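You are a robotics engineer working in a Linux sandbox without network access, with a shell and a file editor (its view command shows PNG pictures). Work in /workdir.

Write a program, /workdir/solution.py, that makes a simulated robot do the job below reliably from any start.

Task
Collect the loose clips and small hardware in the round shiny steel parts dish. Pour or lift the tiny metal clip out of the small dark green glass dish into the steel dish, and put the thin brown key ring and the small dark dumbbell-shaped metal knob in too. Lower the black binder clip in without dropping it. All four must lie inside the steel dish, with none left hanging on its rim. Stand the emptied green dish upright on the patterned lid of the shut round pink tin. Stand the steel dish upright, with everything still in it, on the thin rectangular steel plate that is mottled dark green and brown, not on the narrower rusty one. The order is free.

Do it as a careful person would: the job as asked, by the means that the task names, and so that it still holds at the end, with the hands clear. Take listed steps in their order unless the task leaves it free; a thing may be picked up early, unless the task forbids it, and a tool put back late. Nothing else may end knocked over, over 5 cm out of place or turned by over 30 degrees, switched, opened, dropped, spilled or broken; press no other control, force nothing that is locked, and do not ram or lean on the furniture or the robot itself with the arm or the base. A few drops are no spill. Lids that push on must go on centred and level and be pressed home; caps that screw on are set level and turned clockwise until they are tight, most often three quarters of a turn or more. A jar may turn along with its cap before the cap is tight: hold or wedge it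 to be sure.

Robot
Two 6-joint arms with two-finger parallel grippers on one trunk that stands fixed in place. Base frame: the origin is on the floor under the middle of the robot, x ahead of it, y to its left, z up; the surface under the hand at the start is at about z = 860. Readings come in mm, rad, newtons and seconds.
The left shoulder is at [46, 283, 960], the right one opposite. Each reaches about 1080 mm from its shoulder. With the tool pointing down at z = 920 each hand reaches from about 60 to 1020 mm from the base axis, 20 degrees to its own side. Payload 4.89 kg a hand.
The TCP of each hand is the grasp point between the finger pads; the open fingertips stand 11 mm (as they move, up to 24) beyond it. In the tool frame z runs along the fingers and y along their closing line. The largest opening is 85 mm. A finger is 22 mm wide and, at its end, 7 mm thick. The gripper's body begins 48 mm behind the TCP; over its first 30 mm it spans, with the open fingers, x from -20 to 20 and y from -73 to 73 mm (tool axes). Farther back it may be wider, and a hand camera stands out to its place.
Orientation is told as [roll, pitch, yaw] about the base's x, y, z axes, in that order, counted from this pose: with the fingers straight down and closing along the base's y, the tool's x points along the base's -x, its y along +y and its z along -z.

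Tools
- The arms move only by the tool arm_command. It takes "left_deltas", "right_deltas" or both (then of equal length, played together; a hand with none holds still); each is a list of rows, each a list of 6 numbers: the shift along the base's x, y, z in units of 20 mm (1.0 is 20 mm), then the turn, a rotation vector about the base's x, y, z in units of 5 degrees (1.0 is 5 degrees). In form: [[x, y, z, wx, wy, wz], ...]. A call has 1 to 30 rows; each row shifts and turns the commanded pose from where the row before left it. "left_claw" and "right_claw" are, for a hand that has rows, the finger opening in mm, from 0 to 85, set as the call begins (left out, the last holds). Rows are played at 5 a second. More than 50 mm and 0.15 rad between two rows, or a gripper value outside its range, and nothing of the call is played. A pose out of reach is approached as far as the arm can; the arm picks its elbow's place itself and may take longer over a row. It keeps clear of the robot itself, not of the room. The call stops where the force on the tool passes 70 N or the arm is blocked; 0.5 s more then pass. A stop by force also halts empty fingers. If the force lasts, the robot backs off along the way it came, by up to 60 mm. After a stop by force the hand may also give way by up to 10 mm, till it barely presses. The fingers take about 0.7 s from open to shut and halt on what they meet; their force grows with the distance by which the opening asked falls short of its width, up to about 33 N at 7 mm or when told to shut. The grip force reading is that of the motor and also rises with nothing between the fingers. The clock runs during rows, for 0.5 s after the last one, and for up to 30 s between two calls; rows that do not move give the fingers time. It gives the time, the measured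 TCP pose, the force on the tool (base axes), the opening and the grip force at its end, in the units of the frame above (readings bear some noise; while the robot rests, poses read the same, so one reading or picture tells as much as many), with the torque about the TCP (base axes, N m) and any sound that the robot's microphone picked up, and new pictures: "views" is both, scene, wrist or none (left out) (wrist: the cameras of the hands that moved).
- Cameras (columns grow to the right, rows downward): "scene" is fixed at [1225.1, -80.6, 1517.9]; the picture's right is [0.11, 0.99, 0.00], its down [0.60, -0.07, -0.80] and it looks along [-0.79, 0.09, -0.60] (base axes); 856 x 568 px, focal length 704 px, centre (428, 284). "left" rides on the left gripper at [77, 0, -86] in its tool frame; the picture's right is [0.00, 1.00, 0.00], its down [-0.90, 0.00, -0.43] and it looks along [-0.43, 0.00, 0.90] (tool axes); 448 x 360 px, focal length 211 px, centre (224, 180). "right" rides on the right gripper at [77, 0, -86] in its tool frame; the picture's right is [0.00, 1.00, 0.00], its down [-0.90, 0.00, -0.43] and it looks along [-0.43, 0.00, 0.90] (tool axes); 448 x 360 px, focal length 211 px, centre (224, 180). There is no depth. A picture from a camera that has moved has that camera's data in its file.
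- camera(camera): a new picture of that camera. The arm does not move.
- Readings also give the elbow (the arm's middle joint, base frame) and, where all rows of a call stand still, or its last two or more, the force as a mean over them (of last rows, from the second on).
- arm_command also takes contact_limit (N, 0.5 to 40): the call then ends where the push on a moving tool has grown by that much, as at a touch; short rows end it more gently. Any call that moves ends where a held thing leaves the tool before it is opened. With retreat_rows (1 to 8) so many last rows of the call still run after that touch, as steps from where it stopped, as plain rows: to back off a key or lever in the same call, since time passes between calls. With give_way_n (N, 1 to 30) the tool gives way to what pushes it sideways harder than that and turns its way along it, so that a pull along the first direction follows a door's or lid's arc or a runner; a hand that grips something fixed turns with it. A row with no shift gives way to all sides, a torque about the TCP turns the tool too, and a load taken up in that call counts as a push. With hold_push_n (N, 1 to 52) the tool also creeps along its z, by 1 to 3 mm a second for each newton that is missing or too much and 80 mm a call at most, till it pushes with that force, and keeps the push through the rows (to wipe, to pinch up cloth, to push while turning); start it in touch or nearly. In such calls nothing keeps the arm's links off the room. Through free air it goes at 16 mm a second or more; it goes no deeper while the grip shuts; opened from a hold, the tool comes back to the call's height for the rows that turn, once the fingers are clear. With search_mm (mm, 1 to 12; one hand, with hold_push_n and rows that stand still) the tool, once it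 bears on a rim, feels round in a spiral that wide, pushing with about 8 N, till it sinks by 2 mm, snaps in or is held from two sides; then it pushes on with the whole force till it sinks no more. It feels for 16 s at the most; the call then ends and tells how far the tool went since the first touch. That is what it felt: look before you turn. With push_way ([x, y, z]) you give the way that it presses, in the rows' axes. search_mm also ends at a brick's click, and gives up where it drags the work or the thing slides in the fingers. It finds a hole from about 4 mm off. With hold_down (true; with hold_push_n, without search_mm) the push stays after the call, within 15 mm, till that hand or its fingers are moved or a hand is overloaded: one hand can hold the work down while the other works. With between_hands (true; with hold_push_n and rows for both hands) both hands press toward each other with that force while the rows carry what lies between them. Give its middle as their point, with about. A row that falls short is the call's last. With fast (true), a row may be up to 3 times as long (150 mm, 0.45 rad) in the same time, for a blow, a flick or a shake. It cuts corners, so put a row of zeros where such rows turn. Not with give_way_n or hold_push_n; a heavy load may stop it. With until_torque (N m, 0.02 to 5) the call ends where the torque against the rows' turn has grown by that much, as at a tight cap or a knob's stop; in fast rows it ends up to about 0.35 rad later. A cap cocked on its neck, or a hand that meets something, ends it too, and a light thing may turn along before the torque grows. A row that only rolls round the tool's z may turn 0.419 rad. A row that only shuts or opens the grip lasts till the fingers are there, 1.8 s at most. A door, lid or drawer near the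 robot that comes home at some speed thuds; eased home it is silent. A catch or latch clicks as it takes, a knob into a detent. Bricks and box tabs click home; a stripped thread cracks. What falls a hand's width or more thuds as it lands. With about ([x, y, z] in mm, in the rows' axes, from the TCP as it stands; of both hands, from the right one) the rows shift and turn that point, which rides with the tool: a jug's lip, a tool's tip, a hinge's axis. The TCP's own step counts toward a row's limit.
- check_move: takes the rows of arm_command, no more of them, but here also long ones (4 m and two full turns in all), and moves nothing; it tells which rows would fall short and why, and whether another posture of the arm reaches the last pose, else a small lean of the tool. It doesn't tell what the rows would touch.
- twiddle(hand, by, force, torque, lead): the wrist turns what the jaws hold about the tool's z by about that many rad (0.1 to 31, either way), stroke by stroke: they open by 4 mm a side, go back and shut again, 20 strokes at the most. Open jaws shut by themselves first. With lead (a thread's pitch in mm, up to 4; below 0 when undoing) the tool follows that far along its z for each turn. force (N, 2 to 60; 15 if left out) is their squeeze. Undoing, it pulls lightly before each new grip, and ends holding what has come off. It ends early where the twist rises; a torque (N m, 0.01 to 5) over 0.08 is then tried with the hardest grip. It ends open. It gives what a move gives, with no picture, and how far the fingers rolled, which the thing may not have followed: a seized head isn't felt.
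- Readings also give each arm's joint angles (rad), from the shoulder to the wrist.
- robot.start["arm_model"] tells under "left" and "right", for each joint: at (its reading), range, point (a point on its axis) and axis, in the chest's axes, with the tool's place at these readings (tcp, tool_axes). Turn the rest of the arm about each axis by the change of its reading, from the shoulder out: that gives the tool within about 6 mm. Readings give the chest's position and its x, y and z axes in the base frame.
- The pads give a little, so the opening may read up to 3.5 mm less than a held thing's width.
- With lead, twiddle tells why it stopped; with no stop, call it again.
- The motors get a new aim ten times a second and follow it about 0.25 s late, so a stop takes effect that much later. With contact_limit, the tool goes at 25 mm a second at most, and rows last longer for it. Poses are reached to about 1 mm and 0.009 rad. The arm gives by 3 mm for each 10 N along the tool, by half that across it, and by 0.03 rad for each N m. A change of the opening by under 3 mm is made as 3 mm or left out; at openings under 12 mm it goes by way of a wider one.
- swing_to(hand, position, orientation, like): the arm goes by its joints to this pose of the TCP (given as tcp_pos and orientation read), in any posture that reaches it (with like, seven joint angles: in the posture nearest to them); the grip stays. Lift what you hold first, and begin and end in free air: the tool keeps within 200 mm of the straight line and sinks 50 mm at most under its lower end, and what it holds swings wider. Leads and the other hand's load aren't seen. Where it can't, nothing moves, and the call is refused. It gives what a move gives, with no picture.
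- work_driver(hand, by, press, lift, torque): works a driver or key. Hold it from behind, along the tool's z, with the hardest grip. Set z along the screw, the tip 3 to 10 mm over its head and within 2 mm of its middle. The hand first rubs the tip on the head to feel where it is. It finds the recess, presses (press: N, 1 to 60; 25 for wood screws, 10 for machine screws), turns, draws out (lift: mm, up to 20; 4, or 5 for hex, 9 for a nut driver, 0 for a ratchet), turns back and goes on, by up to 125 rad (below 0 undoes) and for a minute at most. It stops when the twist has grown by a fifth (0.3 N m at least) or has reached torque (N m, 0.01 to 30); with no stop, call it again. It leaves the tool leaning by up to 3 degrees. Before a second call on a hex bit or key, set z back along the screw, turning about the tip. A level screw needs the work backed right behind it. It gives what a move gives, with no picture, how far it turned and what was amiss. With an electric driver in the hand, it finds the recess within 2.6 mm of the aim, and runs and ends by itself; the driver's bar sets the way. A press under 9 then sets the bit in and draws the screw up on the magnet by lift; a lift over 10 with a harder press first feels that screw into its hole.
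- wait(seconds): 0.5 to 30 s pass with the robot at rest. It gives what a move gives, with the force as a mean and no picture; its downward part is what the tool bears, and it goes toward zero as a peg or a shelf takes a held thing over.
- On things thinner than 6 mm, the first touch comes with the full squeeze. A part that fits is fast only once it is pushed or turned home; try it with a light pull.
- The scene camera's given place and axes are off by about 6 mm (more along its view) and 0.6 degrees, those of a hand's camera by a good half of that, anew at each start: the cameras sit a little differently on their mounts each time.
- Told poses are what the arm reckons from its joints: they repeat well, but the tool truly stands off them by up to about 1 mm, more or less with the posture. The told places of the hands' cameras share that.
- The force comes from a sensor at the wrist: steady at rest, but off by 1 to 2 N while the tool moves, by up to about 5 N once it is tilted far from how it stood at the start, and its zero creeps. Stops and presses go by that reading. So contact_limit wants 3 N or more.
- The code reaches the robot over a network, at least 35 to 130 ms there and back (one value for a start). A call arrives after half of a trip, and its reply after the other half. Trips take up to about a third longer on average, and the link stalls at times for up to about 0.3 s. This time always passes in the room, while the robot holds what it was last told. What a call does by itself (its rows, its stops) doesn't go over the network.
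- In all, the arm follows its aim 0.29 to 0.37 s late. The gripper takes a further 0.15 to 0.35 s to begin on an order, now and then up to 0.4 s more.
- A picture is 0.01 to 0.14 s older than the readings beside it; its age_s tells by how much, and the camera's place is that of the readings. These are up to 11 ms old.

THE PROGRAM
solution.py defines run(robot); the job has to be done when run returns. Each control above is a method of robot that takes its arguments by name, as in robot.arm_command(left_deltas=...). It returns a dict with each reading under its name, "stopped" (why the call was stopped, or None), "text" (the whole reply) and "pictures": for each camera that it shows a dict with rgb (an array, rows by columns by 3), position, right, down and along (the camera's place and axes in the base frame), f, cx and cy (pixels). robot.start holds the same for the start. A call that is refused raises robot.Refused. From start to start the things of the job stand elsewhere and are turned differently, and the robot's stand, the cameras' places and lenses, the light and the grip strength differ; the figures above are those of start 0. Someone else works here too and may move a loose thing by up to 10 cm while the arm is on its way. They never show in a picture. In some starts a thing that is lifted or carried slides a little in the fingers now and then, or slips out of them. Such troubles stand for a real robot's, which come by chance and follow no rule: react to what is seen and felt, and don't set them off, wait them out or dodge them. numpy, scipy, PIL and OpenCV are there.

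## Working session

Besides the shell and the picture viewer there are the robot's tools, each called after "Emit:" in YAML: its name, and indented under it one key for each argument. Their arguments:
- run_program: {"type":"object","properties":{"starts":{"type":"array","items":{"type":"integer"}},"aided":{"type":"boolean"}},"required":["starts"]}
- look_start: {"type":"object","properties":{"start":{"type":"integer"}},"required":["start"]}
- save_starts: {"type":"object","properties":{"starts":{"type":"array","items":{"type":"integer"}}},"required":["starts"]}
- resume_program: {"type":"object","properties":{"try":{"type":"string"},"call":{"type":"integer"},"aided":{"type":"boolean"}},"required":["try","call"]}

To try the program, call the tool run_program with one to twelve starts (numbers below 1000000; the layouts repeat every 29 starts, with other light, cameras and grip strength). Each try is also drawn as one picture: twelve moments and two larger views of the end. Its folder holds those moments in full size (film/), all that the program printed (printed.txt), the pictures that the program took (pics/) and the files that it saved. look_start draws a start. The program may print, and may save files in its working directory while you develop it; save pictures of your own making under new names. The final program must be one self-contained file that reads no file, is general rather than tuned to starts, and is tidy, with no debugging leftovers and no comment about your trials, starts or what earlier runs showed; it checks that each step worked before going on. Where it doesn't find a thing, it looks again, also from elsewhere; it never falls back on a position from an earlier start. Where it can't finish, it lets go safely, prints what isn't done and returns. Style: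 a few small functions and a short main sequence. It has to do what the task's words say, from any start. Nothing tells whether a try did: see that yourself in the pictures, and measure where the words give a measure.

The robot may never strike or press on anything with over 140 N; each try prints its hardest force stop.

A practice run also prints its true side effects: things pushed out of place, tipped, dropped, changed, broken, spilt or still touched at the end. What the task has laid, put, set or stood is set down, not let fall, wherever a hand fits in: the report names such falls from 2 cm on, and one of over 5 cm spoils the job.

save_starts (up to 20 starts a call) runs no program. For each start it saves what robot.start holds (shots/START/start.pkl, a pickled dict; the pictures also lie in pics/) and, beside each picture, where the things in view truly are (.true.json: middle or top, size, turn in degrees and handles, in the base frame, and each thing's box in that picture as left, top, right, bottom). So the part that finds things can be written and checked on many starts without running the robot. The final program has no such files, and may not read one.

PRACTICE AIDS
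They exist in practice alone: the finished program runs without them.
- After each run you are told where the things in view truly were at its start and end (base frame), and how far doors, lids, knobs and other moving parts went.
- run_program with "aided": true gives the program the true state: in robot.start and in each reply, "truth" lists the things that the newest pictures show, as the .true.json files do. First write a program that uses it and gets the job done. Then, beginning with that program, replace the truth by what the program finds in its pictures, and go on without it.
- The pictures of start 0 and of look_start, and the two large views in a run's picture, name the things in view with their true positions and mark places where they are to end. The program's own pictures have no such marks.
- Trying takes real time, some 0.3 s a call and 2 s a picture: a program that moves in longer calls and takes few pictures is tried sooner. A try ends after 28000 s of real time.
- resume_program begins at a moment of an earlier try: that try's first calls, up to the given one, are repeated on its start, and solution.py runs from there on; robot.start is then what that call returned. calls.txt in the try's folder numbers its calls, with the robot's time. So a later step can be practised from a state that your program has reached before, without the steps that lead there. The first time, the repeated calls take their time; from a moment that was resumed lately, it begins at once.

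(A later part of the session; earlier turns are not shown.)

Emit:
run_program:
  starts: [36,37,38,39,41,42,43,44,45,46,47,48]
  aided: true

```text
start 36: the program ran to its end; ended at 223 s after 137 calls; force stops 0; side effects: none; picture: runs/008_start36/film.png
truly, at the start (base frame, mm): binder clip middle [589.0, -397.0, 871.0], turned 7.0 degrees; steel parts dish middle [309.0, 39.0, 881.0], turned -176.0 degrees; metal clip middle [500.0, 200.0, 868.0], turned 90.0 degrees; key ring middle [337.0, -364.0, 864.0], turned 16.0 degrees; metal knob middle [666.0, 151.0, 871.0], turned 90.0 degrees; dark green dish middle [500.0, 200.0, 866.0], turned 90.0 degrees; tin lid middle [632.0, 323.0, 876.0], turned 90.0 degrees; green steel plate middle [556.0, -381.0, 861.0], turned -5.0 degrees; clip jaw middle [497.0, 197.0, 872.0], turned to -0.0 degrees (shut 0.0, open 25.0); round tin middle [632.0, 323.0, 869.0], turned 90.0 degrees; scale pan middle [645.0, 25.0, 972.0], slid to 0.0 (shut 0.0, open 20.0); round steel block middle [642.0, 101.0, 877.0], turned 90.0 degrees; black power test lead middle [579.0, 482.0, 883.0]; wrapped cable hank middle [729.0, 225.0, 882.0], turned 90.0 degrees; long bolt middle [661.0, -87.0, 868.0], turned 90.0 degrees; spring scale middle [666.0, 23.0, 904.0], turned 84.0 degrees
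truly, at the end (base frame, mm): binder clip middle [581.0, -358.0, 885.0], turned -7.0 degrees; steel parts dish middle [561.0, -382.0, 883.0], turned -180.0 degrees; metal clip middle [557.0, -400.0, 879.0], turned 42.0 degrees; key ring middle [532.0, -383.0, 880.0], turned 89.0 degrees; metal knob middle [583.0, -406.0, 887.0], turned 84.0 degrees; dark green dish middle [631.0, 322.0, 885.0], turned 89.0 degrees; tin lid middle [632.0, 323.0, 876.0], turned 90.0 degrees; green steel plate middle [556.0, -381.0, 861.0], turned -4.0 degrees; clip jaw middle [553.0, -400.0, 883.0], turned to -0.0 degrees (shut 0.0, open 25.0); clip handle middle [580.0, -370.0, 887.0], turned to -0.0 degrees (shut 0.0, open 32.0); black power test lead middle [579.0, 482.0, 883.0]; hinge leaf middle [600.0, -452.0, 862.0], turned 98.0 degrees; hinge leaf middle [588.0, -488.0, 862.0], turned 76.0 degrees; round tin middle [632.0, 323.0, 869.0], turned 90.0 degrees; hinge leaf middle [601.0, -524.0, 862.0], turned 110.0 degrees; figure-eight plug middle [600.0, -600.0, 897.0], turned 90.0 degrees
truly, parts that move: clip jaw turns from 0 (shut) to 25 (open) degrees: -0 at the start, -0 to -0 on the way, -0 at the end; scale pan slides from 0 (shut) to 20 (open) mm: 0 at the start, 0 to 0 on the way, 0 at the end; clip handle turns from 0 (shut) to 32 (open) degrees: -0 at the start, -0 to -0 on the way, -0 at the end; supply switch turns from -12 (shut) to 12 (open) degrees: -12 at the start, -12 to -12 on the way, -12 at the end; preset store key slides from 0 (shut) to 1 (open) mm: -0 at the start, -0 to -0 on the way, -0 at the end; home key slides from 0 (shut) to 1 (open) mm: -0 at the start, -0 to -0 on the way, -0 at the end; right key slides from 0 (shut) to 1 (open) mm: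 -0 at the start, -0 to -0 on the way, -0 at the end

start 37: the program ran to its end; ended at 225 s after 137 calls; force stops 0; side effects: none; picture: runs/008_start37/film.png
truly, at the start (base frame, mm): binder clip middle [689.0, -209.0, 871.0], turned 7.0 degrees; steel parts dish middle [417.0, 22.0, 881.0], turned -5.0 degrees; metal clip middle [600.0, 250.0, 868.0], turned 90.0 degrees; key ring middle [430.0, -250.0, 864.0], turned -173.0 degrees; metal knob middle [766.0, 201.0, 871.0], turned 90.0 degrees; dark green dish middle [600.0, 250.0, 866.0], turned 90.0 degrees; tin lid middle [732.0, 373.0, 876.0], turned 90.0 degrees; green steel plate middle [656.0, -193.0, 861.0], turned -4.0 degrees; clip jaw middle [597.0, 247.0, 872.0], turned to -0.0 degrees (shut 0.0, open 25.0); scale pan middle [745.0, 75.0, 972.0], slid to 0.0 (shut 0.0, open 20.0); round steel block middle [742.0, 151.0, 877.0], turned 90.0 degrees; round tin middle [732.0, 373.0, 869.0], turned 90.0 degrees; spring scale middle [766.0, 73.0, 904.0], turned 84.0 degrees; clip handle middle [691.0, -220.0, 873.0], turned to -0.0 degrees (shut 0.0, open 32.0); wrapped cable hank middle [829.0, 275.0, 882.0], turned 90.0 degrees; black power test lead middle [679.0, 532.0, 883.0]
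truly, at the end (base frame, mm): binder clip middle [670.0, -166.0, 885.0], turned 4.0 degrees; steel parts dish middle [655.0, -194.0, 883.0], turned -2.0 degrees; metal clip middle [652.0, -213.0, 879.0], turned 49.0 degrees; key ring middle [624.0, -197.0, 880.0], turned 97.0 degrees; metal knob middle [680.0, -214.0, 887.0], turned 91.0 degrees; dark green dish middle [732.0, 373.0, 885.0], turned 89.0 degrees; tin lid middle [732.0, 373.0, 876.0], turned 90.0 degrees; green steel plate middle [656.0, -193.0, 861.0], turned -4.0 degrees; clip jaw middle [648.0, -213.0, 883.0], turned to -0.0 degrees (shut 0.0, open 25.0); hinge leaf middle [688.0, -438.0, 862.0], turned 76.0 degrees; hinge leaf middle [700.0, -402.0, 862.0], turned 98.0 degrees; black power test lead middle [679.0, 532.0, 883.0]; hinge leaf middle [701.0, -474.0, 862.0], turned 110.0 degrees; clip handle middle [671.0, -178.0, 887.0], turned to -0.0 degrees (shut 0.0, open 32.0); figure-eight plug middle [700.0, -550.0, 897.0], turned 90.0 degrees; round tin middle [732.0, 373.0, 869.0], turned 90.0 degrees
truly, parts that move: clip jaw turns from 0 (shut) to 25 (open) degrees: -0 at the start, -0 to -0 on the way, -0 at the end; scale pan slides from 0 (shut) to 20 (open) mm: 0 at the start, 0 to 0 on the way, 0 at the end; clip handle turns from 0 (shut) to 32 (open) degrees: -0 at the start, -0 to -0 on the way, -0 at the end; home key slides from 0 (shut) to 1 (open) mm: -0 at the start, -0 to -0 on the way, -0 at the end; right key slides from 0 (shut) to 1 (open) mm: -0 at the start, -0 to -0 on the way, -0 at the end; blue up key slides from 0 (shut) to 1 (open) mm: -0 at the start, -0 to -0 on the way, -0 at the end; blue right key slides from 0 (shut) to 1 (open) mm: -0 at the start, -0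 to -0 on the way, -0 at the end; supply switch turns from -12 (shut) to 12 (open) degrees: -12 at the start, -12 to -12 on the way, -12 at the end

start 38: the program ran to its end; ended at 204 s after 137 calls; force stops 0; side effects: none; picture: runs/008_start38/film.png
truly, at the start (base frame, mm): binder clip middle [512.0, -390.0, 871.0], turned 148.0 degrees; steel parts dish middle [393.0, 29.0, 881.0], turned 86.0 degrees; metal clip middle [550.0, 150.0, 868.0], turned 90.0 degrees; key ring middle [506.0, -7.0, 864.0], turned -74.0 degrees; metal knob middle [716.0, 101.0, 871.0], turned 90.0 degrees; dark green dish middle [550.0, 150.0, 866.0], turned 90.0 degrees; tin lid middle [682.0, 273.0, 876.0], turned 90.0 degrees; green steel plate middle [528.0, -423.0, 861.0], turned 136.0 degrees; clip jaw middle [547.0, 147.0, 872.0], turned to -0.0 degrees (shut 0.0, open 25.0); scale pan middle [695.0, -25.0, 972.0], slid to 0.0 (shut 0.0, open 20.0); long bolt middle [711.0, -137.0, 868.0], turned 90.0 degrees; gasket eye middle [757.0, -176.0, 871.0], turned 88.0 degrees; clip handle middle [519.0, -380.0, 873.0], turned to -0.0 degrees (shut 0.0, open 32.0); thin white lead middle [777.0, -156.0, 868.0]; thin white lead middle [780.0, -155.0, 868.0]; round tin middle [682.0, 273.0, 869.0], turned 90.0 degrees
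truly, at the end (base frame, mm): binder clip middle [545.0, -400.0, 885.0], turned -2.0 degrees; steel parts dish middle [528.0, -423.0, 883.0], turned 86.0 degrees; metal clip middle [525.0, -443.0, 879.0], turned 47.0 degrees; key ring middle [497.0, -426.0, 880.0], turned 94.0 degrees; metal knob middle [552.0, -445.0, 887.0], turned 87.0 degrees; dark green dish middle [682.0, 272.0, 885.0], turned 90.0 degrees; tin lid middle [682.0, 273.0, 876.0], turned 90.0 degrees; green steel plate middle [528.0, -423.0, 861.0], turned 136.0 degrees; clip jaw middle [521.0, -442.0, 883.0], turned to -0.0 degrees (shut 0.0, open 25.0); clip handle middle [544.0, -412.0, 887.0], turned to -0.0 degrees (shut 0.0, open 32.0); black power test lead middle [629.0, 432.0, 883.0]; hinge leaf middle [650.0, -502.0, 862.0], turned 98.0 degrees; hinge leaf middle [638.0, -538.0, 862.0], turned 76.0 degrees; supply switch middle [669.0, 566.0, 908.0], turned to -12.0 degrees (shut -12.0, open 12.0); round tin middle [682.0, 273.0, 869.0], turned 90.0 degrees; hinge leaf middle [651.0, -574.0, 862.0], turned 110.0 degrees
truly, parts that move: clip jaw turns from 0 (shut) to 25 (open) degrees: -0 at the start, -0 to -0 on the way, -0 at the end; scale pan slides from 0 (shut) to 20 (open) mm: 0 at the start, 0 to 0 on the way, 0 at the end; clip handle turns from 0 (shut) to 32 (open) degrees: -0 at the start, -0 to -0 on the way, -0 at the end; supply switch turns from -12 (shut) to 12 (open) degrees: -12 at the start, -12 to -12 on the way, -12 at the end; home key slides from 0 (shut) to 1 (open) mm: -0 at the start, -0 to -0 on the way, -0 at the end; right key slides from 0 (shut) to 1 (open) mm: -0 at the start, -0 to -0 on the way, -0 at the end; blue up key slides from 0 (shut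) to 1 (open) mm: -0 at the start, -0 to -0 on the way, -0 at the end

start 39: the program ran to its end; ended at 210 s after 137 calls; force stops 0; side effects: none; picture: runs/008_start39/film.png
truly, at the start (base frame, mm): binder clip middle [649.0, -397.0, 871.0], turned -162.0 degrees; steel parts dish middle [509.0, -82.0, 881.0], turned -159.0 degrees; metal clip middle [600.0, 150.0, 868.0], turned 90.0 degrees; key ring middle [542.0, -219.0, 864.0], turned 22.0 degrees; metal knob middle [766.0, 101.0, 871.0], turned 90.0 degrees; dark green dish middle [600.0, 150.0, 866.0], turned 90.0 degrees; tin lid middle [732.0, 273.0, 876.0], turned 90.0 degrees; green steel plate middle [685.0, -406.0, 861.0], turned -173.0 degrees; clip jaw middle [597.0, 147.0, 872.0], turned to -0.0 degrees (shut 0.0, open 25.0); scale pan middle [745.0, -25.0, 972.0], slid to 0.0 (shut 0.0, open 20.0); round steel block middle [742.0, 51.0, 877.0], turned 90.0 degrees; clip handle middle [646.0, -386.0, 873.0], turned to -0.0 degrees (shut 0.0, open 32.0); round tin middle [732.0, 273.0, 869.0], turned 90.0 degrees; spring scale middle [766.0, -27.0, 904.0], turned 84.0 degrees; black power test lead middle [679.0, 432.0, 883.0]; white signal lead middle [842.0, 24.0, 866.0]
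truly, at the end (base frame, mm): binder clip middle [696.0, -381.0, 885.0], turned 2.0 degrees; steel parts dish middle [682.0, -406.0, 883.0], turned -155.0 degrees; metal clip middle [680.0, -425.0, 879.0], turned 52.0 degrees; key ring middle [650.0, -412.0, 880.0], turned 98.0 degrees; metal knob middle [707.0, -425.0, 887.0], turned 92.0 degrees; dark green dish middle [732.0, 272.0, 885.0], turned 90.0 degrees; tin lid middle [732.0, 273.0, 876.0], turned 90.0 degrees; green steel plate middle [685.0, -406.0, 861.0], turned -173.0 degrees; clip jaw middle [676.0, -425.0, 883.0], turned to -0.0 degrees (shut 0.0, open 25.0); black power test lead middle [679.0, 432.0, 883.0]; clip handle middle [696.0, -392.0, 887.0], turned to -0.0 degrees (shut 0.0, open 32.0); hinge leaf middle [700.0, -502.0, 862.0], turned 98.0 degrees; hinge leaf middle [688.0, -538.0, 862.0], turned 76.0 degrees; round tin middle [732.0, 273.0, 869.0], turned 90.0 degrees; hinge leaf middle [701.0, -574.0, 862.0], turned 110.0 degrees; figure-eight plug middle [700.0, -650.0, 897.0], turned 90.0 degrees
truly, parts that move: clip jaw turns from 0 (shut) to 25 (open) degrees: -0 at the start, -0 to -0 on the way, -0 at the end; scale pan slides from 0 (shut) to 20 (open) mm: 0 at the start, 0 to 0 on the way, 0 at the end; clip handle turns from 0 (shut) to 32 (open) degrees: -0 at the start, -0 to -0 on the way, -0 at the end; up key slides from 0 (shut) to 1 (open) mm: -0 at the start, -0 to -0 on the way, -0 at the end; right key slides from 0 (shut) to 1 (open) mm: -0 at the start, -0 to -0 on the way, -0 at the end; preset store key slides from 0 (shut) to 1 (open) mm: -0 at the start, -0 to -0 on the way, -0 at the end; home key slides from 0 (shut) to 1 (open) mm: -0 at the start,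 -0 to -0 on the way, -0 at the end

start 41: the program ran to its end; ended at 221 s after 149 calls; force stops 0; side effects: none; picture: runs/008_start41/film.png
truly, at the start (base frame, mm): binder clip middle [528.0, -289.0, 871.0], turned 104.0 degrees; steel parts dish middle [388.0, -34.0, 881.0], turned 125.0 degrees; metal clip middle [500.0, 250.0, 868.0], turned 90.0 degrees; key ring middle [254.0, -212.0, 864.0], turned 76.0 degrees; metal knob middle [666.0, 201.0, 871.0], turned 90.0 degrees; dark green dish middle [500.0, 250.0, 866.0], turned 90.0 degrees; tin lid middle [632.0, 373.0, 876.0], turned 90.0 degrees; green steel plate middle [516.0, -324.0, 861.0], turned 92.0 degrees; scale pan middle [645.0, 75.0, 972.0], slid to 0.0 (shut 0.0, open 20.0); clip jaw middle [497.0, 247.0, 872.0], turned to -0.0 degrees (shut 0.0, open 25.0); clip handle middle [539.0, -286.0, 873.0], turned to -0.0 degrees (shut 0.0, open 32.0); round steel block middle [642.0, 151.0, 877.0], turned 90.0 degrees; spring scale middle [666.0, 73.0, 904.0], turned 84.0 degrees; round tin middle [632.0, 373.0, 869.0], turned 90.0 degrees; long bolt middle [661.0, -37.0, 868.0], turned 90.0 degrees; gasket eye middle [707.0, -76.0, 871.0], turned 88.0 degrees
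truly, at the end (base frame, mm): binder clip middle [527.0, -297.0, 885.0], turned 1.0 degrees; steel parts dish middle [512.0, -324.0, 883.0], turned 128.0 degrees; metal clip middle [511.0, -343.0, 879.0], turned 50.0 degrees; key ring middle [482.0, -328.0, 880.0], turned 97.0 degrees; metal knob middle [539.0, -344.0, 887.0], turned 91.0 degrees; dark green dish middle [632.0, 372.0, 885.0], turned 90.0 degrees; tin lid middle [632.0, 373.0, 876.0], turned 90.0 degrees; green steel plate middle [516.0, -324.0, 861.0], turned 92.0 degrees; clip jaw middle [507.0, -343.0, 883.0], turned to -0.0 degrees (shut 0.0, open 25.0); clip handle middle [528.0, -309.0, 887.0], turned to -0.0 degrees (shut 0.0, open 32.0); hinge leaf middle [588.0, -438.0, 862.0], turned 76.0 degrees; hinge leaf middle [600.0, -402.0, 862.0], turned 98.0 degrees; black power test lead middle [579.0, 532.0, 883.0]; hinge leaf middle [601.0, -474.0, 862.0], turned 110.0 degrees; round tin middle [632.0, 373.0, 869.0], turned 90.0 degrees; figure-eight plug middle [600.0, -550.0, 897.0], turned 90.0 degrees
truly, parts that move: scale pan slides from 0 (shut) to 20 (open) mm: 0 at the start, 0 to 0 on the way, 0 at the end; clip jaw turns from 0 (shut) to 25 (open) degrees: -0 at the start, -0 to -0 on the way, -0 at the end; clip handle turns from 0 (shut) to 32 (open) degrees: -0 at the start, -0 to -0 on the way, -0 at the end; up key slides from 0 (shut) to 1 (open) mm: -0 at the start, -0 to -0 on the way, -0 at the end; preset store key slides from 0 (shut) to 1 (open) mm: -0 at the start, -0 to -0 on the way, -0 at the end; home key slides from 0 (shut) to 1 (open) mm: -0 at the start, -0 to -0 on the way, -0 at the end

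start 42: the program ran to its end; ended at 208 s after 137 calls; force stops 0; side effects: none; picture: runs/008_start42/film.png
truly, at the start (base frame, mm): binder clip middle [653.0, -135.0, 871.0], turned 103.0 degrees; steel parts dish middle [471.0, -26.0, 881.0], turned 173.0 degrees; metal clip middle [550.0, 200.0, 868.0], turned 90.0 degrees; key ring middle [421.0, -356.0, 864.0], turned -122.0 degrees; metal knob middle [716.0, 151.0, 871.0], turned 90.0 degrees; dark green dish middle [550.0, 200.0, 866.0], turned 90.0 degrees; tin lid middle [682.0, 323.0, 876.0], turned 90.0 degrees; green steel plate middle [641.0, -170.0, 861.0], turned 92.0 degrees; clip handle middle [665.0, -133.0, 873.0], turned to -0.0 degrees (shut 0.0, open 32.0); clip jaw middle [547.0, 197.0, 872.0], turned to -0.0 degrees (shut 0.0, open 25.0); scale pan middle [695.0, 25.0, 972.0], slid to 0.0 (shut 0.0, open 20.0); gasket eye middle [757.0, -126.0, 871.0], turned 88.0 degrees; long bolt middle [711.0, -87.0, 868.0], turned 90.0 degrees; hinge leaf middle [650.0, -452.0, 862.0], turned 98.0 degrees; thin white lead middle [777.0, -106.0, 868.0]; thin white lead middle [780.0, -105.0, 868.0]
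truly, at the end (base frame, mm): binder clip middle [652.0, -145.0, 885.0], turned 4.0 degrees; steel parts dish middle [638.0, -171.0, 883.0], turned 177.0 degrees; metal clip middle [638.0, -190.0, 879.0], turned 52.0 degrees; key ring middle [607.0, -176.0, 880.0], turned 98.0 degrees; metal knob middle [662.0, -190.0, 887.0], turned 92.0 degrees; dark green dish middle [681.0, 320.0, 885.0], turned 90.0 degrees; tin lid middle [682.0, 323.0, 876.0], turned 90.0 degrees; green steel plate middle [641.0, -170.0, 861.0], turned 92.0 degrees; black power test lead middle [629.0, 482.0, 883.0]; hinge leaf middle [650.0, -452.0, 862.0], turned 98.0 degrees; hinge leaf middle [638.0, -488.0, 862.0], turned 76.0 degrees; red test plug middle [605.0, 645.0, 963.0], turned 90.0 degrees; clip jaw middle [634.0, -191.0, 883.0], turned to -0.0 degrees (shut 0.0, open 25.0); round tin middle [682.0, 323.0, 869.0], turned 90.0 degrees; hinge leaf middle [651.0, -524.0, 862.0], turned 110.0 degrees; clip handle middle [653.0, -157.0, 887.0], turned to -0.0 degrees (shut 0.0, open 32.0)
truly, parts that move: clip handle turns from 0 (shut) to 32 (open) degrees: -0 at the start, -0 to -0 on the way, -0 at the end; clip jaw turns from 0 (shut) to 25 (open) degrees: -0 at the start, -0 to -0 on the way, -0 at the end; scale pan slides from 0 (shut) to 20 (open) mm: 0 at the start, 0 to 0 on the way, 0 at the end; supply switch turns from -12 (shut) to 12 (open) degrees: -12 at the start, -12 to -12 on the way, -12 at the end; up key slides from 0 (shut) to 1 (open) mm: -0 at the start, -0 to -0 on the way, -0 at the end; right key slides from 0 (shut) to 1 (open) mm: -0 at the start, -0 to -0 on the way, -0 at the end; preset store key slides from 0 (shut) to 1 (open) mm: -0 at the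 start, -0 to -0 on the way, -0 at the end; blue up key slides from 0 (shut) to 1 (open) mm: -0 at the start, -0 to -0 on the way, -0 at the end

start 43: the program ran to its end; ended at 204 s after 137 calls; force stops 0; side effects: none; picture: runs/008_start43/film.png
truly, at the start (base frame, mm): binder clip middle [511.0, -261.0, 871.0], turned -77.0 degrees; steel parts dish middle [506.0, 112.0, 881.0], turned -178.0 degrees; metal clip middle [600.0, 250.0, 868.0], turned 90.0 degrees; key ring middle [553.0, -96.0, 864.0], turned 152.0 degrees; metal knob middle [766.0, 201.0, 871.0], turned 90.0 degrees; dark green dish middle [600.0, 250.0, 866.0], turned 90.0 degrees; tin lid middle [732.0, 373.0, 876.0], turned 90.0 degrees; green steel plate middle [523.0, -226.0, 861.0], turned -88.0 degrees; clip handle middle [499.0, -263.0, 873.0], turned to -0.0 degrees (shut 0.0, open 32.0); scale pan middle [745.0, 75.0, 972.0], slid to 0.0 (shut 0.0, open 20.0); clip jaw middle [597.0, 247.0, 872.0], turned to -0.0 degrees (shut 0.0, open 25.0); long bolt middle [761.0, -37.0, 868.0], turned 90.0 degrees; spring scale middle [766.0, 73.0, 904.0], turned 84.0 degrees; gasket eye middle [807.0, -76.0, 871.0], turned 88.0 degrees; thin white lead middle [827.0, -56.0, 868.0]; thin white lead middle [830.0, -55.0, 868.0]
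truly, at the end (base frame, mm): binder clip middle [541.0, -202.0, 885.0], turned -1.0 degrees; steel parts dish middle [525.0, -227.0, 883.0], turned -180.0 degrees; metal clip middle [521.0, -246.0, 879.0], turned 46.0 degrees; key ring middle [493.0, -230.0, 880.0], turned 93.0 degrees; metal knob middle [549.0, -249.0, 887.0], turned 87.0 degrees; dark green dish middle [733.0, 371.0, 885.0], turned 90.0 degrees; tin lid middle [732.0, 373.0, 876.0], turned 90.0 degrees; green steel plate middle [523.0, -226.0, 861.0], turned -88.0 degrees; clip jaw middle [517.0, -246.0, 883.0], turned to -0.0 degrees (shut 0.0, open 25.0); clip handle middle [541.0, -214.0, 887.0], turned to -0.0 degrees (shut 0.0, open 32.0); hinge leaf middle [688.0, -438.0, 862.0], turned 76.0 degrees; hinge leaf middle [700.0, -402.0, 862.0], turned 98.0 degrees; black power test lead middle [679.0, 532.0, 883.0]; hinge leaf middle [701.0, -474.0, 862.0], turned 110.0 degrees; figure-eight plug middle [700.0, -550.0, 897.0], turned 90.0 degrees; round tin middle [732.0, 373.0, 869.0], turned 90.0 degrees
truly, parts that move: clip handle turns from 0 (shut) to 32 (open) degrees: -0 at the start, -0 to -0 on the way, -0 at the end; scale pan slides from 0 (shut) to 20 (open) mm: 0 at the start, 0 to 0 on the way, 0 at the end; clip jaw turns from 0 (shut) to 25 (open) degrees: -0 at the start, -0 to -0 on the way, -0 at the end; up key slides from 0 (shut) to 1 (open) mm: -0 at the start, -0 to -0 on the way, -0 at the end; right key slides from 0 (shut) to 1 (open) mm: -0 at the start, -0 to -0 on the way, -0 at the end; preset store key slides from 0 (shut) to 1 (open) mm: -0 at the start, -0 to -0 on the way, -0 at the end; home key slides from 0 (shut) to 1 (open) mm: -0 at the start,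 -0 to -0 on the way, -0 at the end

start 44: the program ran to its end; ended at 230 s after 137 calls; force stops 0; side effects: none; picture: runs/008_start44/film.png
truly, at the start (base frame, mm): binder clip middle [723.0, -233.0, 871.0], turned 103.0 degrees; steel parts dish middle [377.0, 85.0, 881.0], turned -4.0 degrees; metal clip middle [550.0, 250.0, 868.0], turned 90.0 degrees; key ring middle [469.0, -243.0, 864.0], turned -119.0 degrees; metal knob middle [716.0, 201.0, 871.0], turned 90.0 degrees; dark green dish middle [550.0, 250.0, 866.0], turned 90.0 degrees; tin lid middle [682.0, 373.0, 876.0], turned 90.0 degrees; green steel plate middle [711.0, -268.0, 861.0], turned 91.0 degrees; clip jaw middle [547.0, 247.0, 872.0], turned to -0.0 degrees (shut 0.0, open 25.0); scale pan middle [695.0, 75.0, 972.0], slid to 0.0 (shut 0.0, open 20.0); round steel block middle [692.0, 151.0, 877.0], turned 90.0 degrees; round tin middle [682.0, 373.0, 869.0], turned 90.0 degrees; spring scale middle [716.0, 73.0, 904.0], turned 84.0 degrees; clip handle middle [735.0, -231.0, 873.0], turned to -0.0 degrees (shut 0.0, open 32.0); black power test lead middle [629.0, 532.0, 883.0]; hinge leaf middle [650.0, -402.0, 862.0], turned 98.0 degrees
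truly, at the end (base frame, mm): binder clip middle [722.0, -243.0, 885.0], turned 4.0 degrees; steel parts dish middle [708.0, -268.0, 883.0], turned -1.0 degrees; metal clip middle [706.0, -287.0, 879.0], turned 52.0 degrees; key ring middle [677.0, -274.0, 880.0], turned 98.0 degrees; metal knob middle [734.0, -287.0, 887.0], turned 92.0 degrees; dark green dish middle [683.0, 373.0, 885.0], turned 91.0 degrees; tin lid middle [682.0, 373.0, 876.0], turned 90.0 degrees; green steel plate middle [711.0, -268.0, 861.0], turned 91.0 degrees; hinge leaf middle [638.0, -438.0, 862.0], turned 76.0 degrees; hinge leaf middle [650.0, -402.0, 862.0], turned 98.0 degrees; black power test lead middle [629.0, 532.0, 883.0]; hinge leaf middle [651.0, -474.0, 862.0], turned 110.0 degrees; figure-eight plug middle [650.0, -550.0, 897.0], turned 90.0 degrees; round tin middle [682.0, 373.0, 869.0], turned 90.0 degrees; clip jaw middle [702.0, -287.0, 883.0], turned to -0.0 degrees (shut 0.0, open 25.0); clip handle middle [723.0, -254.0, 887.0], turned to -0.0 degrees (shut 0.0, open 32.0)
truly, parts that move: clip jaw turns from 0 (shut) to 25 (open) degrees: -0 at the start, -0 to -0 on the way, -0 at the end; scale pan slides from 0 (shut) to 20 (open) mm: 0 at the start, 0 to 0 on the way, 0 at the end; clip handle turns from 0 (shut) to 32 (open) degrees: -0 at the start, -0 to -0 on the way, -0 at the end; up key slides from 0 (shut) to 1 (open) mm: -0 at the start, -0 to -0 on the way, -0 at the end; right key slides from 0 (shut) to 1 (open) mm: -0 at the start, -0 to -0 on the way, -0 at the end; preset store key slides from 0 (shut) to 1 (open) mm: -0 at the start, -0 to -0 on the way, -0 at the end

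start 45: the program ran to its end; ended at 216 s after 137 calls; force stops 0; side effects: none; picture: runs/008_start45/film.png
truly, at the start (base frame, mm): binder clip middle [590.0, -286.0, 871.0], turned -49.0 degrees; steel parts dish middle [353.0, -55.0, 881.0], turned 49.0 degrees; metal clip middle [550.0, 150.0, 868.0], turned 90.0 degrees; key ring middle [494.0, -441.0, 864.0], turned 24.0 degrees; metal knob middle [716.0, 101.0, 871.0], turned 90.0 degrees; dark green dish middle [550.0, 150.0, 866.0], turned 90.0 degrees; tin lid middle [682.0, 273.0, 876.0], turned 90.0 degrees; green steel plate middle [584.0, -250.0, 861.0], turned -60.0 degrees; clip jaw middle [547.0, 147.0, 872.0], turned to -0.0 degrees (shut 0.0, open 25.0); clip handle middle [581.0, -294.0, 873.0], turned to -0.0 degrees (shut 0.0, open 32.0); scale pan middle [695.0, -25.0, 972.0], slid to 0.0 (shut 0.0, open 20.0); round steel block middle [692.0, 52.0, 877.0], turned 90.0 degrees; round tin middle [682.0, 273.0, 869.0], turned 90.0 degrees; spring scale middle [716.0, -27.0, 904.0], turned 84.0 degrees; hinge leaf middle [650.0, -502.0, 862.0], turned 98.0 degrees; gasket eye middle [757.0, -175.0, 871.0], turned 88.0 degrees
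truly, at the end (base frame, mm): binder clip middle [598.0, -225.0, 885.0], turned 1.0 degrees; steel parts dish middle [582.0, -250.0, 883.0], turned 51.0 degrees; metal clip middle [579.0, -270.0, 879.0], turned 50.0 degrees; key ring middle [551.0, -254.0, 880.0], turned 97.0 degrees; metal knob middle [607.0, -270.0, 887.0], turned 90.0 degrees; dark green dish middle [682.0, 274.0, 885.0], turned 91.0 degrees; tin lid middle [682.0, 273.0, 876.0], turned 90.0 degrees; green steel plate middle [584.0, -250.0, 861.0], turned -60.0 degrees; clip jaw middle [575.0, -270.0, 883.0], turned to -0.0 degrees (shut 0.0, open 25.0); black power test lead middle [629.0, 432.0, 883.0]; clip handle middle [598.0, -237.0, 887.0], turned to -0.0 degrees (shut 0.0, open 32.0); hinge leaf middle [650.0, -502.0, 862.0], turned 98.0 degrees; hinge leaf middle [638.0, -538.0, 862.0], turned 76.0 degrees; round tin middle [682.0, 273.0, 869.0], turned 90.0 degrees; hinge leaf middle [651.0, -573.0, 862.0], turned 110.0 degrees; figure-eight plug middle [650.0, -650.0, 897.0], turned 90.0 degrees
truly, parts that move: clip jaw turns from 0 (shut) to 25 (open) degrees: -0 at the start, -0 to -0 on the way, -0 at the end; clip handle turns from 0 (shut) to 32 (open) degrees: -0 at the start, -0 to -0 on the way, -0 at the end; scale pan slides from 0 (shut) to 20 (open) mm: 0 at the start, 0 to 0 on the way, 0 at the end; up key slides from 0 (shut) to 1 (open) mm: -0 at the start, -0 to -0 on the way, -0 at the end; right key slides from 0 (shut) to 1 (open) mm: -0 at the start, -0 to -0 on the way, -0 at the end; preset store key slides from 0 (shut) to 1 (open) mm: -0 at the start, -0 to -0 on the way, -0 at the end

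start 46: the program ran to its end; ended at 223 s after 137 calls; force stops 0; side effects: none; picture: runs/008_start46/film.png
truly, at the start (base frame, mm): binder clip middle [570.0, -404.0, 871.0], turned -41.0 degrees; steel parts dish middle [477.0, -13.0, 881.0], turned 78.0 degrees; metal clip middle [600.0, 200.0, 868.0], turned 90.0 degrees; key ring middle [360.0, -211.0, 864.0], turned 116.0 degrees; metal knob middle [766.0, 151.0, 871.0], turned 90.0 degrees; dark green dish middle [600.0, 200.0, 866.0], turned 90.0 degrees; tin lid middle [732.0, 323.0, 876.0], turned 90.0 degrees; green steel plate middle [559.0, -369.0, 861.0], turned -52.0 degrees; clip handle middle [562.0, -413.0, 873.0], turned to -0.0 degrees (shut 0.0, open 32.0); clip jaw middle [597.0, 198.0, 872.0], turned to -0.0 degrees (shut 0.0, open 25.0); hinge leaf middle [700.0, -452.0, 862.0], turned 98.0 degrees; hinge leaf middle [688.0, -488.0, 862.0], turned 76.0 degrees; scale pan middle [745.0, 25.0, 972.0], slid to 0.0 (shut 0.0, open 20.0); hinge leaf middle [701.0, -523.0, 862.0], turned 110.0 degrees; black power lead middle [893.0, -296.0, 864.0]; long bolt middle [761.0, -87.0, 868.0], turned 90.0 degrees
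truly, at the end (base frame, mm): binder clip middle [576.0, -345.0, 885.0], turned 1.0 degrees; steel parts dish middle [559.0, -370.0, 883.0], turned 77.0 degrees; key ring middle [528.0, -373.0, 880.0], turned 95.0 degrees; metal knob middle [583.0, -391.0, 887.0], turned 88.0 degrees; dark green dish middle [731.0, 323.0, 885.0], turned 90.0 degrees; tin lid middle [732.0, 323.0, 876.0], turned 90.0 degrees; green steel plate middle [559.0, -369.0, 861.0], turned -52.0 degrees; clip jaw middle [552.0, -390.0, 883.0], turned to -0.0 degrees (shut 0.0, open 25.0); clip handle middle [576.0, -357.0, 887.0], turned to -0.0 degrees (shut 0.0, open 32.0); black power test lead middle [679.0, 483.0, 883.0]; hinge leaf middle [688.0, -488.0, 862.0], turned 76.0 degrees; hinge leaf middle [700.0, -452.0, 862.0], turned 98.0 degrees; hinge leaf middle [701.0, -523.0, 862.0], turned 110.0 degrees; round tin middle [732.0, 323.0, 869.0], turned 90.0 degrees; figure-eight plug middle [700.0, -600.0, 897.0], turned 90.0 degrees
truly, parts that move: clip handle turns from 0 (shut) to 32 (open) degrees: -0 at the start, -0 to -0 on the way, -0 at the end; clip jaw turns from 0 (shut) to 25 (open) degrees: -0 at the start, -0 to 0.7 on the way, -0 at the end; scale pan slides from 0 (shut) to 20 (open) mm: 0 at the start, 0 to 0 on the way, 0 at the end; home key slides from 0 (shut) to 1 (open) mm: -0 at the start, -0 to -0 on the way, -0 at the end; right key slides from 0 (shut) to 1 (open) mm: -0 at the start, -0 to -0 on the way, -0 at the end; blue up key slides from 0 (shut) to 1 (open) mm: -0 at the start, -0 to -0 on the way, -0 at the end; blue right key slides from 0 (shut) to 1 (open) mm: -0 at the start, -0 to -0 on the way, -0 at the end

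start 47: the program ran to its end; ended at 211 s after 137 calls; force stops 0; side effects: none; picture: runs/008_start47/film.png
truly, at the start (base frame, mm): binder clip middle [630.0, -172.0, 871.0], turned 87.0 degrees; steel parts dish middle [358.0, -43.0, 881.0], turned 35.0 degrees; metal clip middle [550.0, 200.0, 868.0], turned 90.0 degrees; key ring middle [460.0, -233.0, 864.0], turned -170.0 degrees; metal knob middle [716.0, 151.0, 871.0], turned 90.0 degrees; dark green dish middle [550.0, 200.0, 866.0], turned 90.0 degrees; tin lid middle [682.0, 323.0, 876.0], turned 90.0 degrees; green steel plate middle [609.0, -202.0, 861.0], turned 75.0 degrees; clip handle middle [642.0, -173.0, 873.0], turned to -0.0 degrees (shut 0.0, open 32.0); clip jaw middle [547.0, 197.0, 872.0], turned to -0.0 degrees (shut 0.0, open 25.0); round tin middle [682.0, 323.0, 869.0], turned 90.0 degrees; hinge leaf middle [650.0, -452.0, 862.0], turned 98.0 degrees; black power test lead middle [629.0, 482.0, 883.0]; hinge leaf middle [638.0, -488.0, 862.0], turned 76.0 degrees; gasket eye middle [757.0, -126.0, 871.0], turned 88.0 degrees; long bolt middle [711.0, -87.0, 868.0], turned 90.0 degrees
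truly, at the end (base frame, mm): binder clip middle [628.0, -176.0, 885.0], turned -1.0 degrees; steel parts dish middle [611.0, -201.0, 883.0], turned 34.0 degrees; metal clip middle [607.0, -219.0, 879.0], turned 46.0 degrees; key ring middle [581.0, -203.0, 880.0], turned 94.0 degrees; metal knob middle [634.0, -222.0, 887.0], turned 87.0 degrees; dark green dish middle [683.0, 321.0, 885.0], turned 90.0 degrees; tin lid middle [682.0, 323.0, 876.0], turned 90.0 degrees; green steel plate middle [609.0, -202.0, 861.0], turned 76.0 degrees; black power test lead middle [629.0, 482.0, 883.0]; clip jaw middle [603.0, -218.0, 883.0], turned to -0.0 degrees (shut 0.0, open 25.0); hinge leaf middle [650.0, -452.0, 862.0], turned 98.0 degrees; hinge leaf middle [638.0, -488.0, 862.0], turned 76.0 degrees; clip handle middle [628.0, -188.0, 887.0], turned to -0.0 degrees (shut 0.0, open 32.0); round tin middle [682.0, 323.0, 869.0], turned 90.0 degrees; hinge leaf middle [651.0, -524.0, 862.0], turned 110.0 degrees; figure-eight plug middle [650.0, -600.0, 897.0], turned 90.0 degrees
truly, parts that move: clip handle turns from 0 (shut) to 32 (open) degrees: -0 at the start, -0 to -0 on the way, -0 at the end; clip jaw turns from 0 (shut) to 25 (open) degrees: -0 at the start, -0 to -0 on the way, -0 at the end; scale pan slides from 0 (shut) to 20 (open) mm: 0 at the start, 0 to 0 on the way, 0 at the end; up key slides from 0 (shut) to 1 (open) mm: -0 at the start, -0 to -0 on the way, -0 at the end; right key slides from 0 (shut) to 1 (open) mm: -0 at the start, -0 to -0 on the way, -0 at the end; preset store key slides from 0 (shut) to 1 (open) mm: -0 at the start, -0 to -0 on the way, -0 at the end

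start 48: the program ran to its end; ended at 218 s after 137 calls; force stops 0; side effects: none; picture: runs/008_start48/film.png
truly, at the start (base frame, mm): binder clip middle [644.0, -354.0, 871.0], turned -68.0 degrees; steel parts dish middle [423.0, -18.0, 881.0], turned 101.0 degrees; metal clip middle [550.0, 150.0, 868.0], turned 90.0 degrees; key ring middle [427.0, -204.0, 864.0], turned -161.0 degrees; metal knob middle [716.0, 101.0, 871.0], turned 90.0 degrees; dark green dish middle [550.0, 150.0, 866.0], turned 90.0 degrees; tin lid middle [682.0, 273.0, 876.0], turned 90.0 degrees; green steel plate middle [651.0, -318.0, 861.0], turned -80.0 degrees; scale pan middle [695.0, -25.0, 972.0], slid to 0.0 (shut 0.0, open 20.0); clip jaw middle [547.0, 147.0, 872.0], turned to -0.0 degrees (shut 0.0, open 25.0); clip handle middle [633.0, -358.0, 873.0], turned to -0.0 degrees (shut 0.0, open 32.0); round tin middle [682.0, 273.0, 869.0], turned 90.0 degrees; long bolt middle [711.0, -137.0, 868.0], turned 90.0 degrees; spring scale middle [716.0, -27.0, 904.0], turned 84.0 degrees; gasket eye middle [757.0, -176.0, 871.0], turned 88.0 degrees; black power test lead middle [629.0, 432.0, 883.0]
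truly, at the end (base frame, mm): binder clip middle [663.0, -292.0, 885.0], turned 4.0 degrees; steel parts dish middle [649.0, -317.0, 883.0], turned 103.0 degrees; metal clip middle [647.0, -336.0, 879.0], turned 49.0 degrees; key ring middle [618.0, -321.0, 880.0], turned 97.0 degrees; metal knob middle [673.0, -336.0, 887.0], turned 91.0 degrees; dark green dish middle [683.0, 272.0, 885.0], turned 90.0 degrees; tin lid middle [682.0, 273.0, 876.0], turned 90.0 degrees; green steel plate middle [651.0, -318.0, 861.0], turned -80.0 degrees; black power test lead middle [629.0, 432.0, 883.0]; clip jaw middle [643.0, -336.0, 883.0], turned to -0.0 degrees (shut 0.0, open 25.0); red test plug middle [605.0, 595.0, 963.0], turned 90.0 degrees; clip handle middle [664.0, -304.0, 887.0], turned to -0.0 degrees (shut 0.0, open 32.0); hinge leaf middle [650.0, -502.0, 862.0], turned 98.0 degrees; hinge leaf middle [638.0, -538.0, 862.0], turned 76.0 degrees; supply switch middle [669.0, 566.0, 908.0], turned to -12.0 degrees (shut -12.0, open 12.0); round tin middle [682.0, 273.0, 869.0], turned 90.0 degrees
truly, parts that move: scale pan slides from 0 (shut) to 20 (open) mm: 0 at the start, 0 to 0 on the way, 0 at the end; clip jaw turns from 0 (shut) to 25 (open) degrees: -0 at the start, -0 to -0 on the way, -0 at the end; clip handle turns from 0 (shut) to 32 (open) degrees: -0 at the start, -0 to -0 on the way, -0 at the end; supply switch turns from -12 (shut) to 12 (open) degrees: -12 at the start, -12 to -12 on the way, -12 at the end; home key slides from 0 (shut) to 1 (open) mm: -0 at the start, -0 to -0 on the way, -0 at the end; preset store key slides from 0 (shut) to 1 (open) mm: -0 at the start, -0 to -0 on the way, -0 at the end; right key slides from 0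 (shut) to 1 (open) mm: -0 at the start, -0 to -0 on the way, -0 at the end; blue up key slides from 0 (shut) to 1 (open) mm: -0 at the start, -0 to -0 on the way, -0 at the end
```

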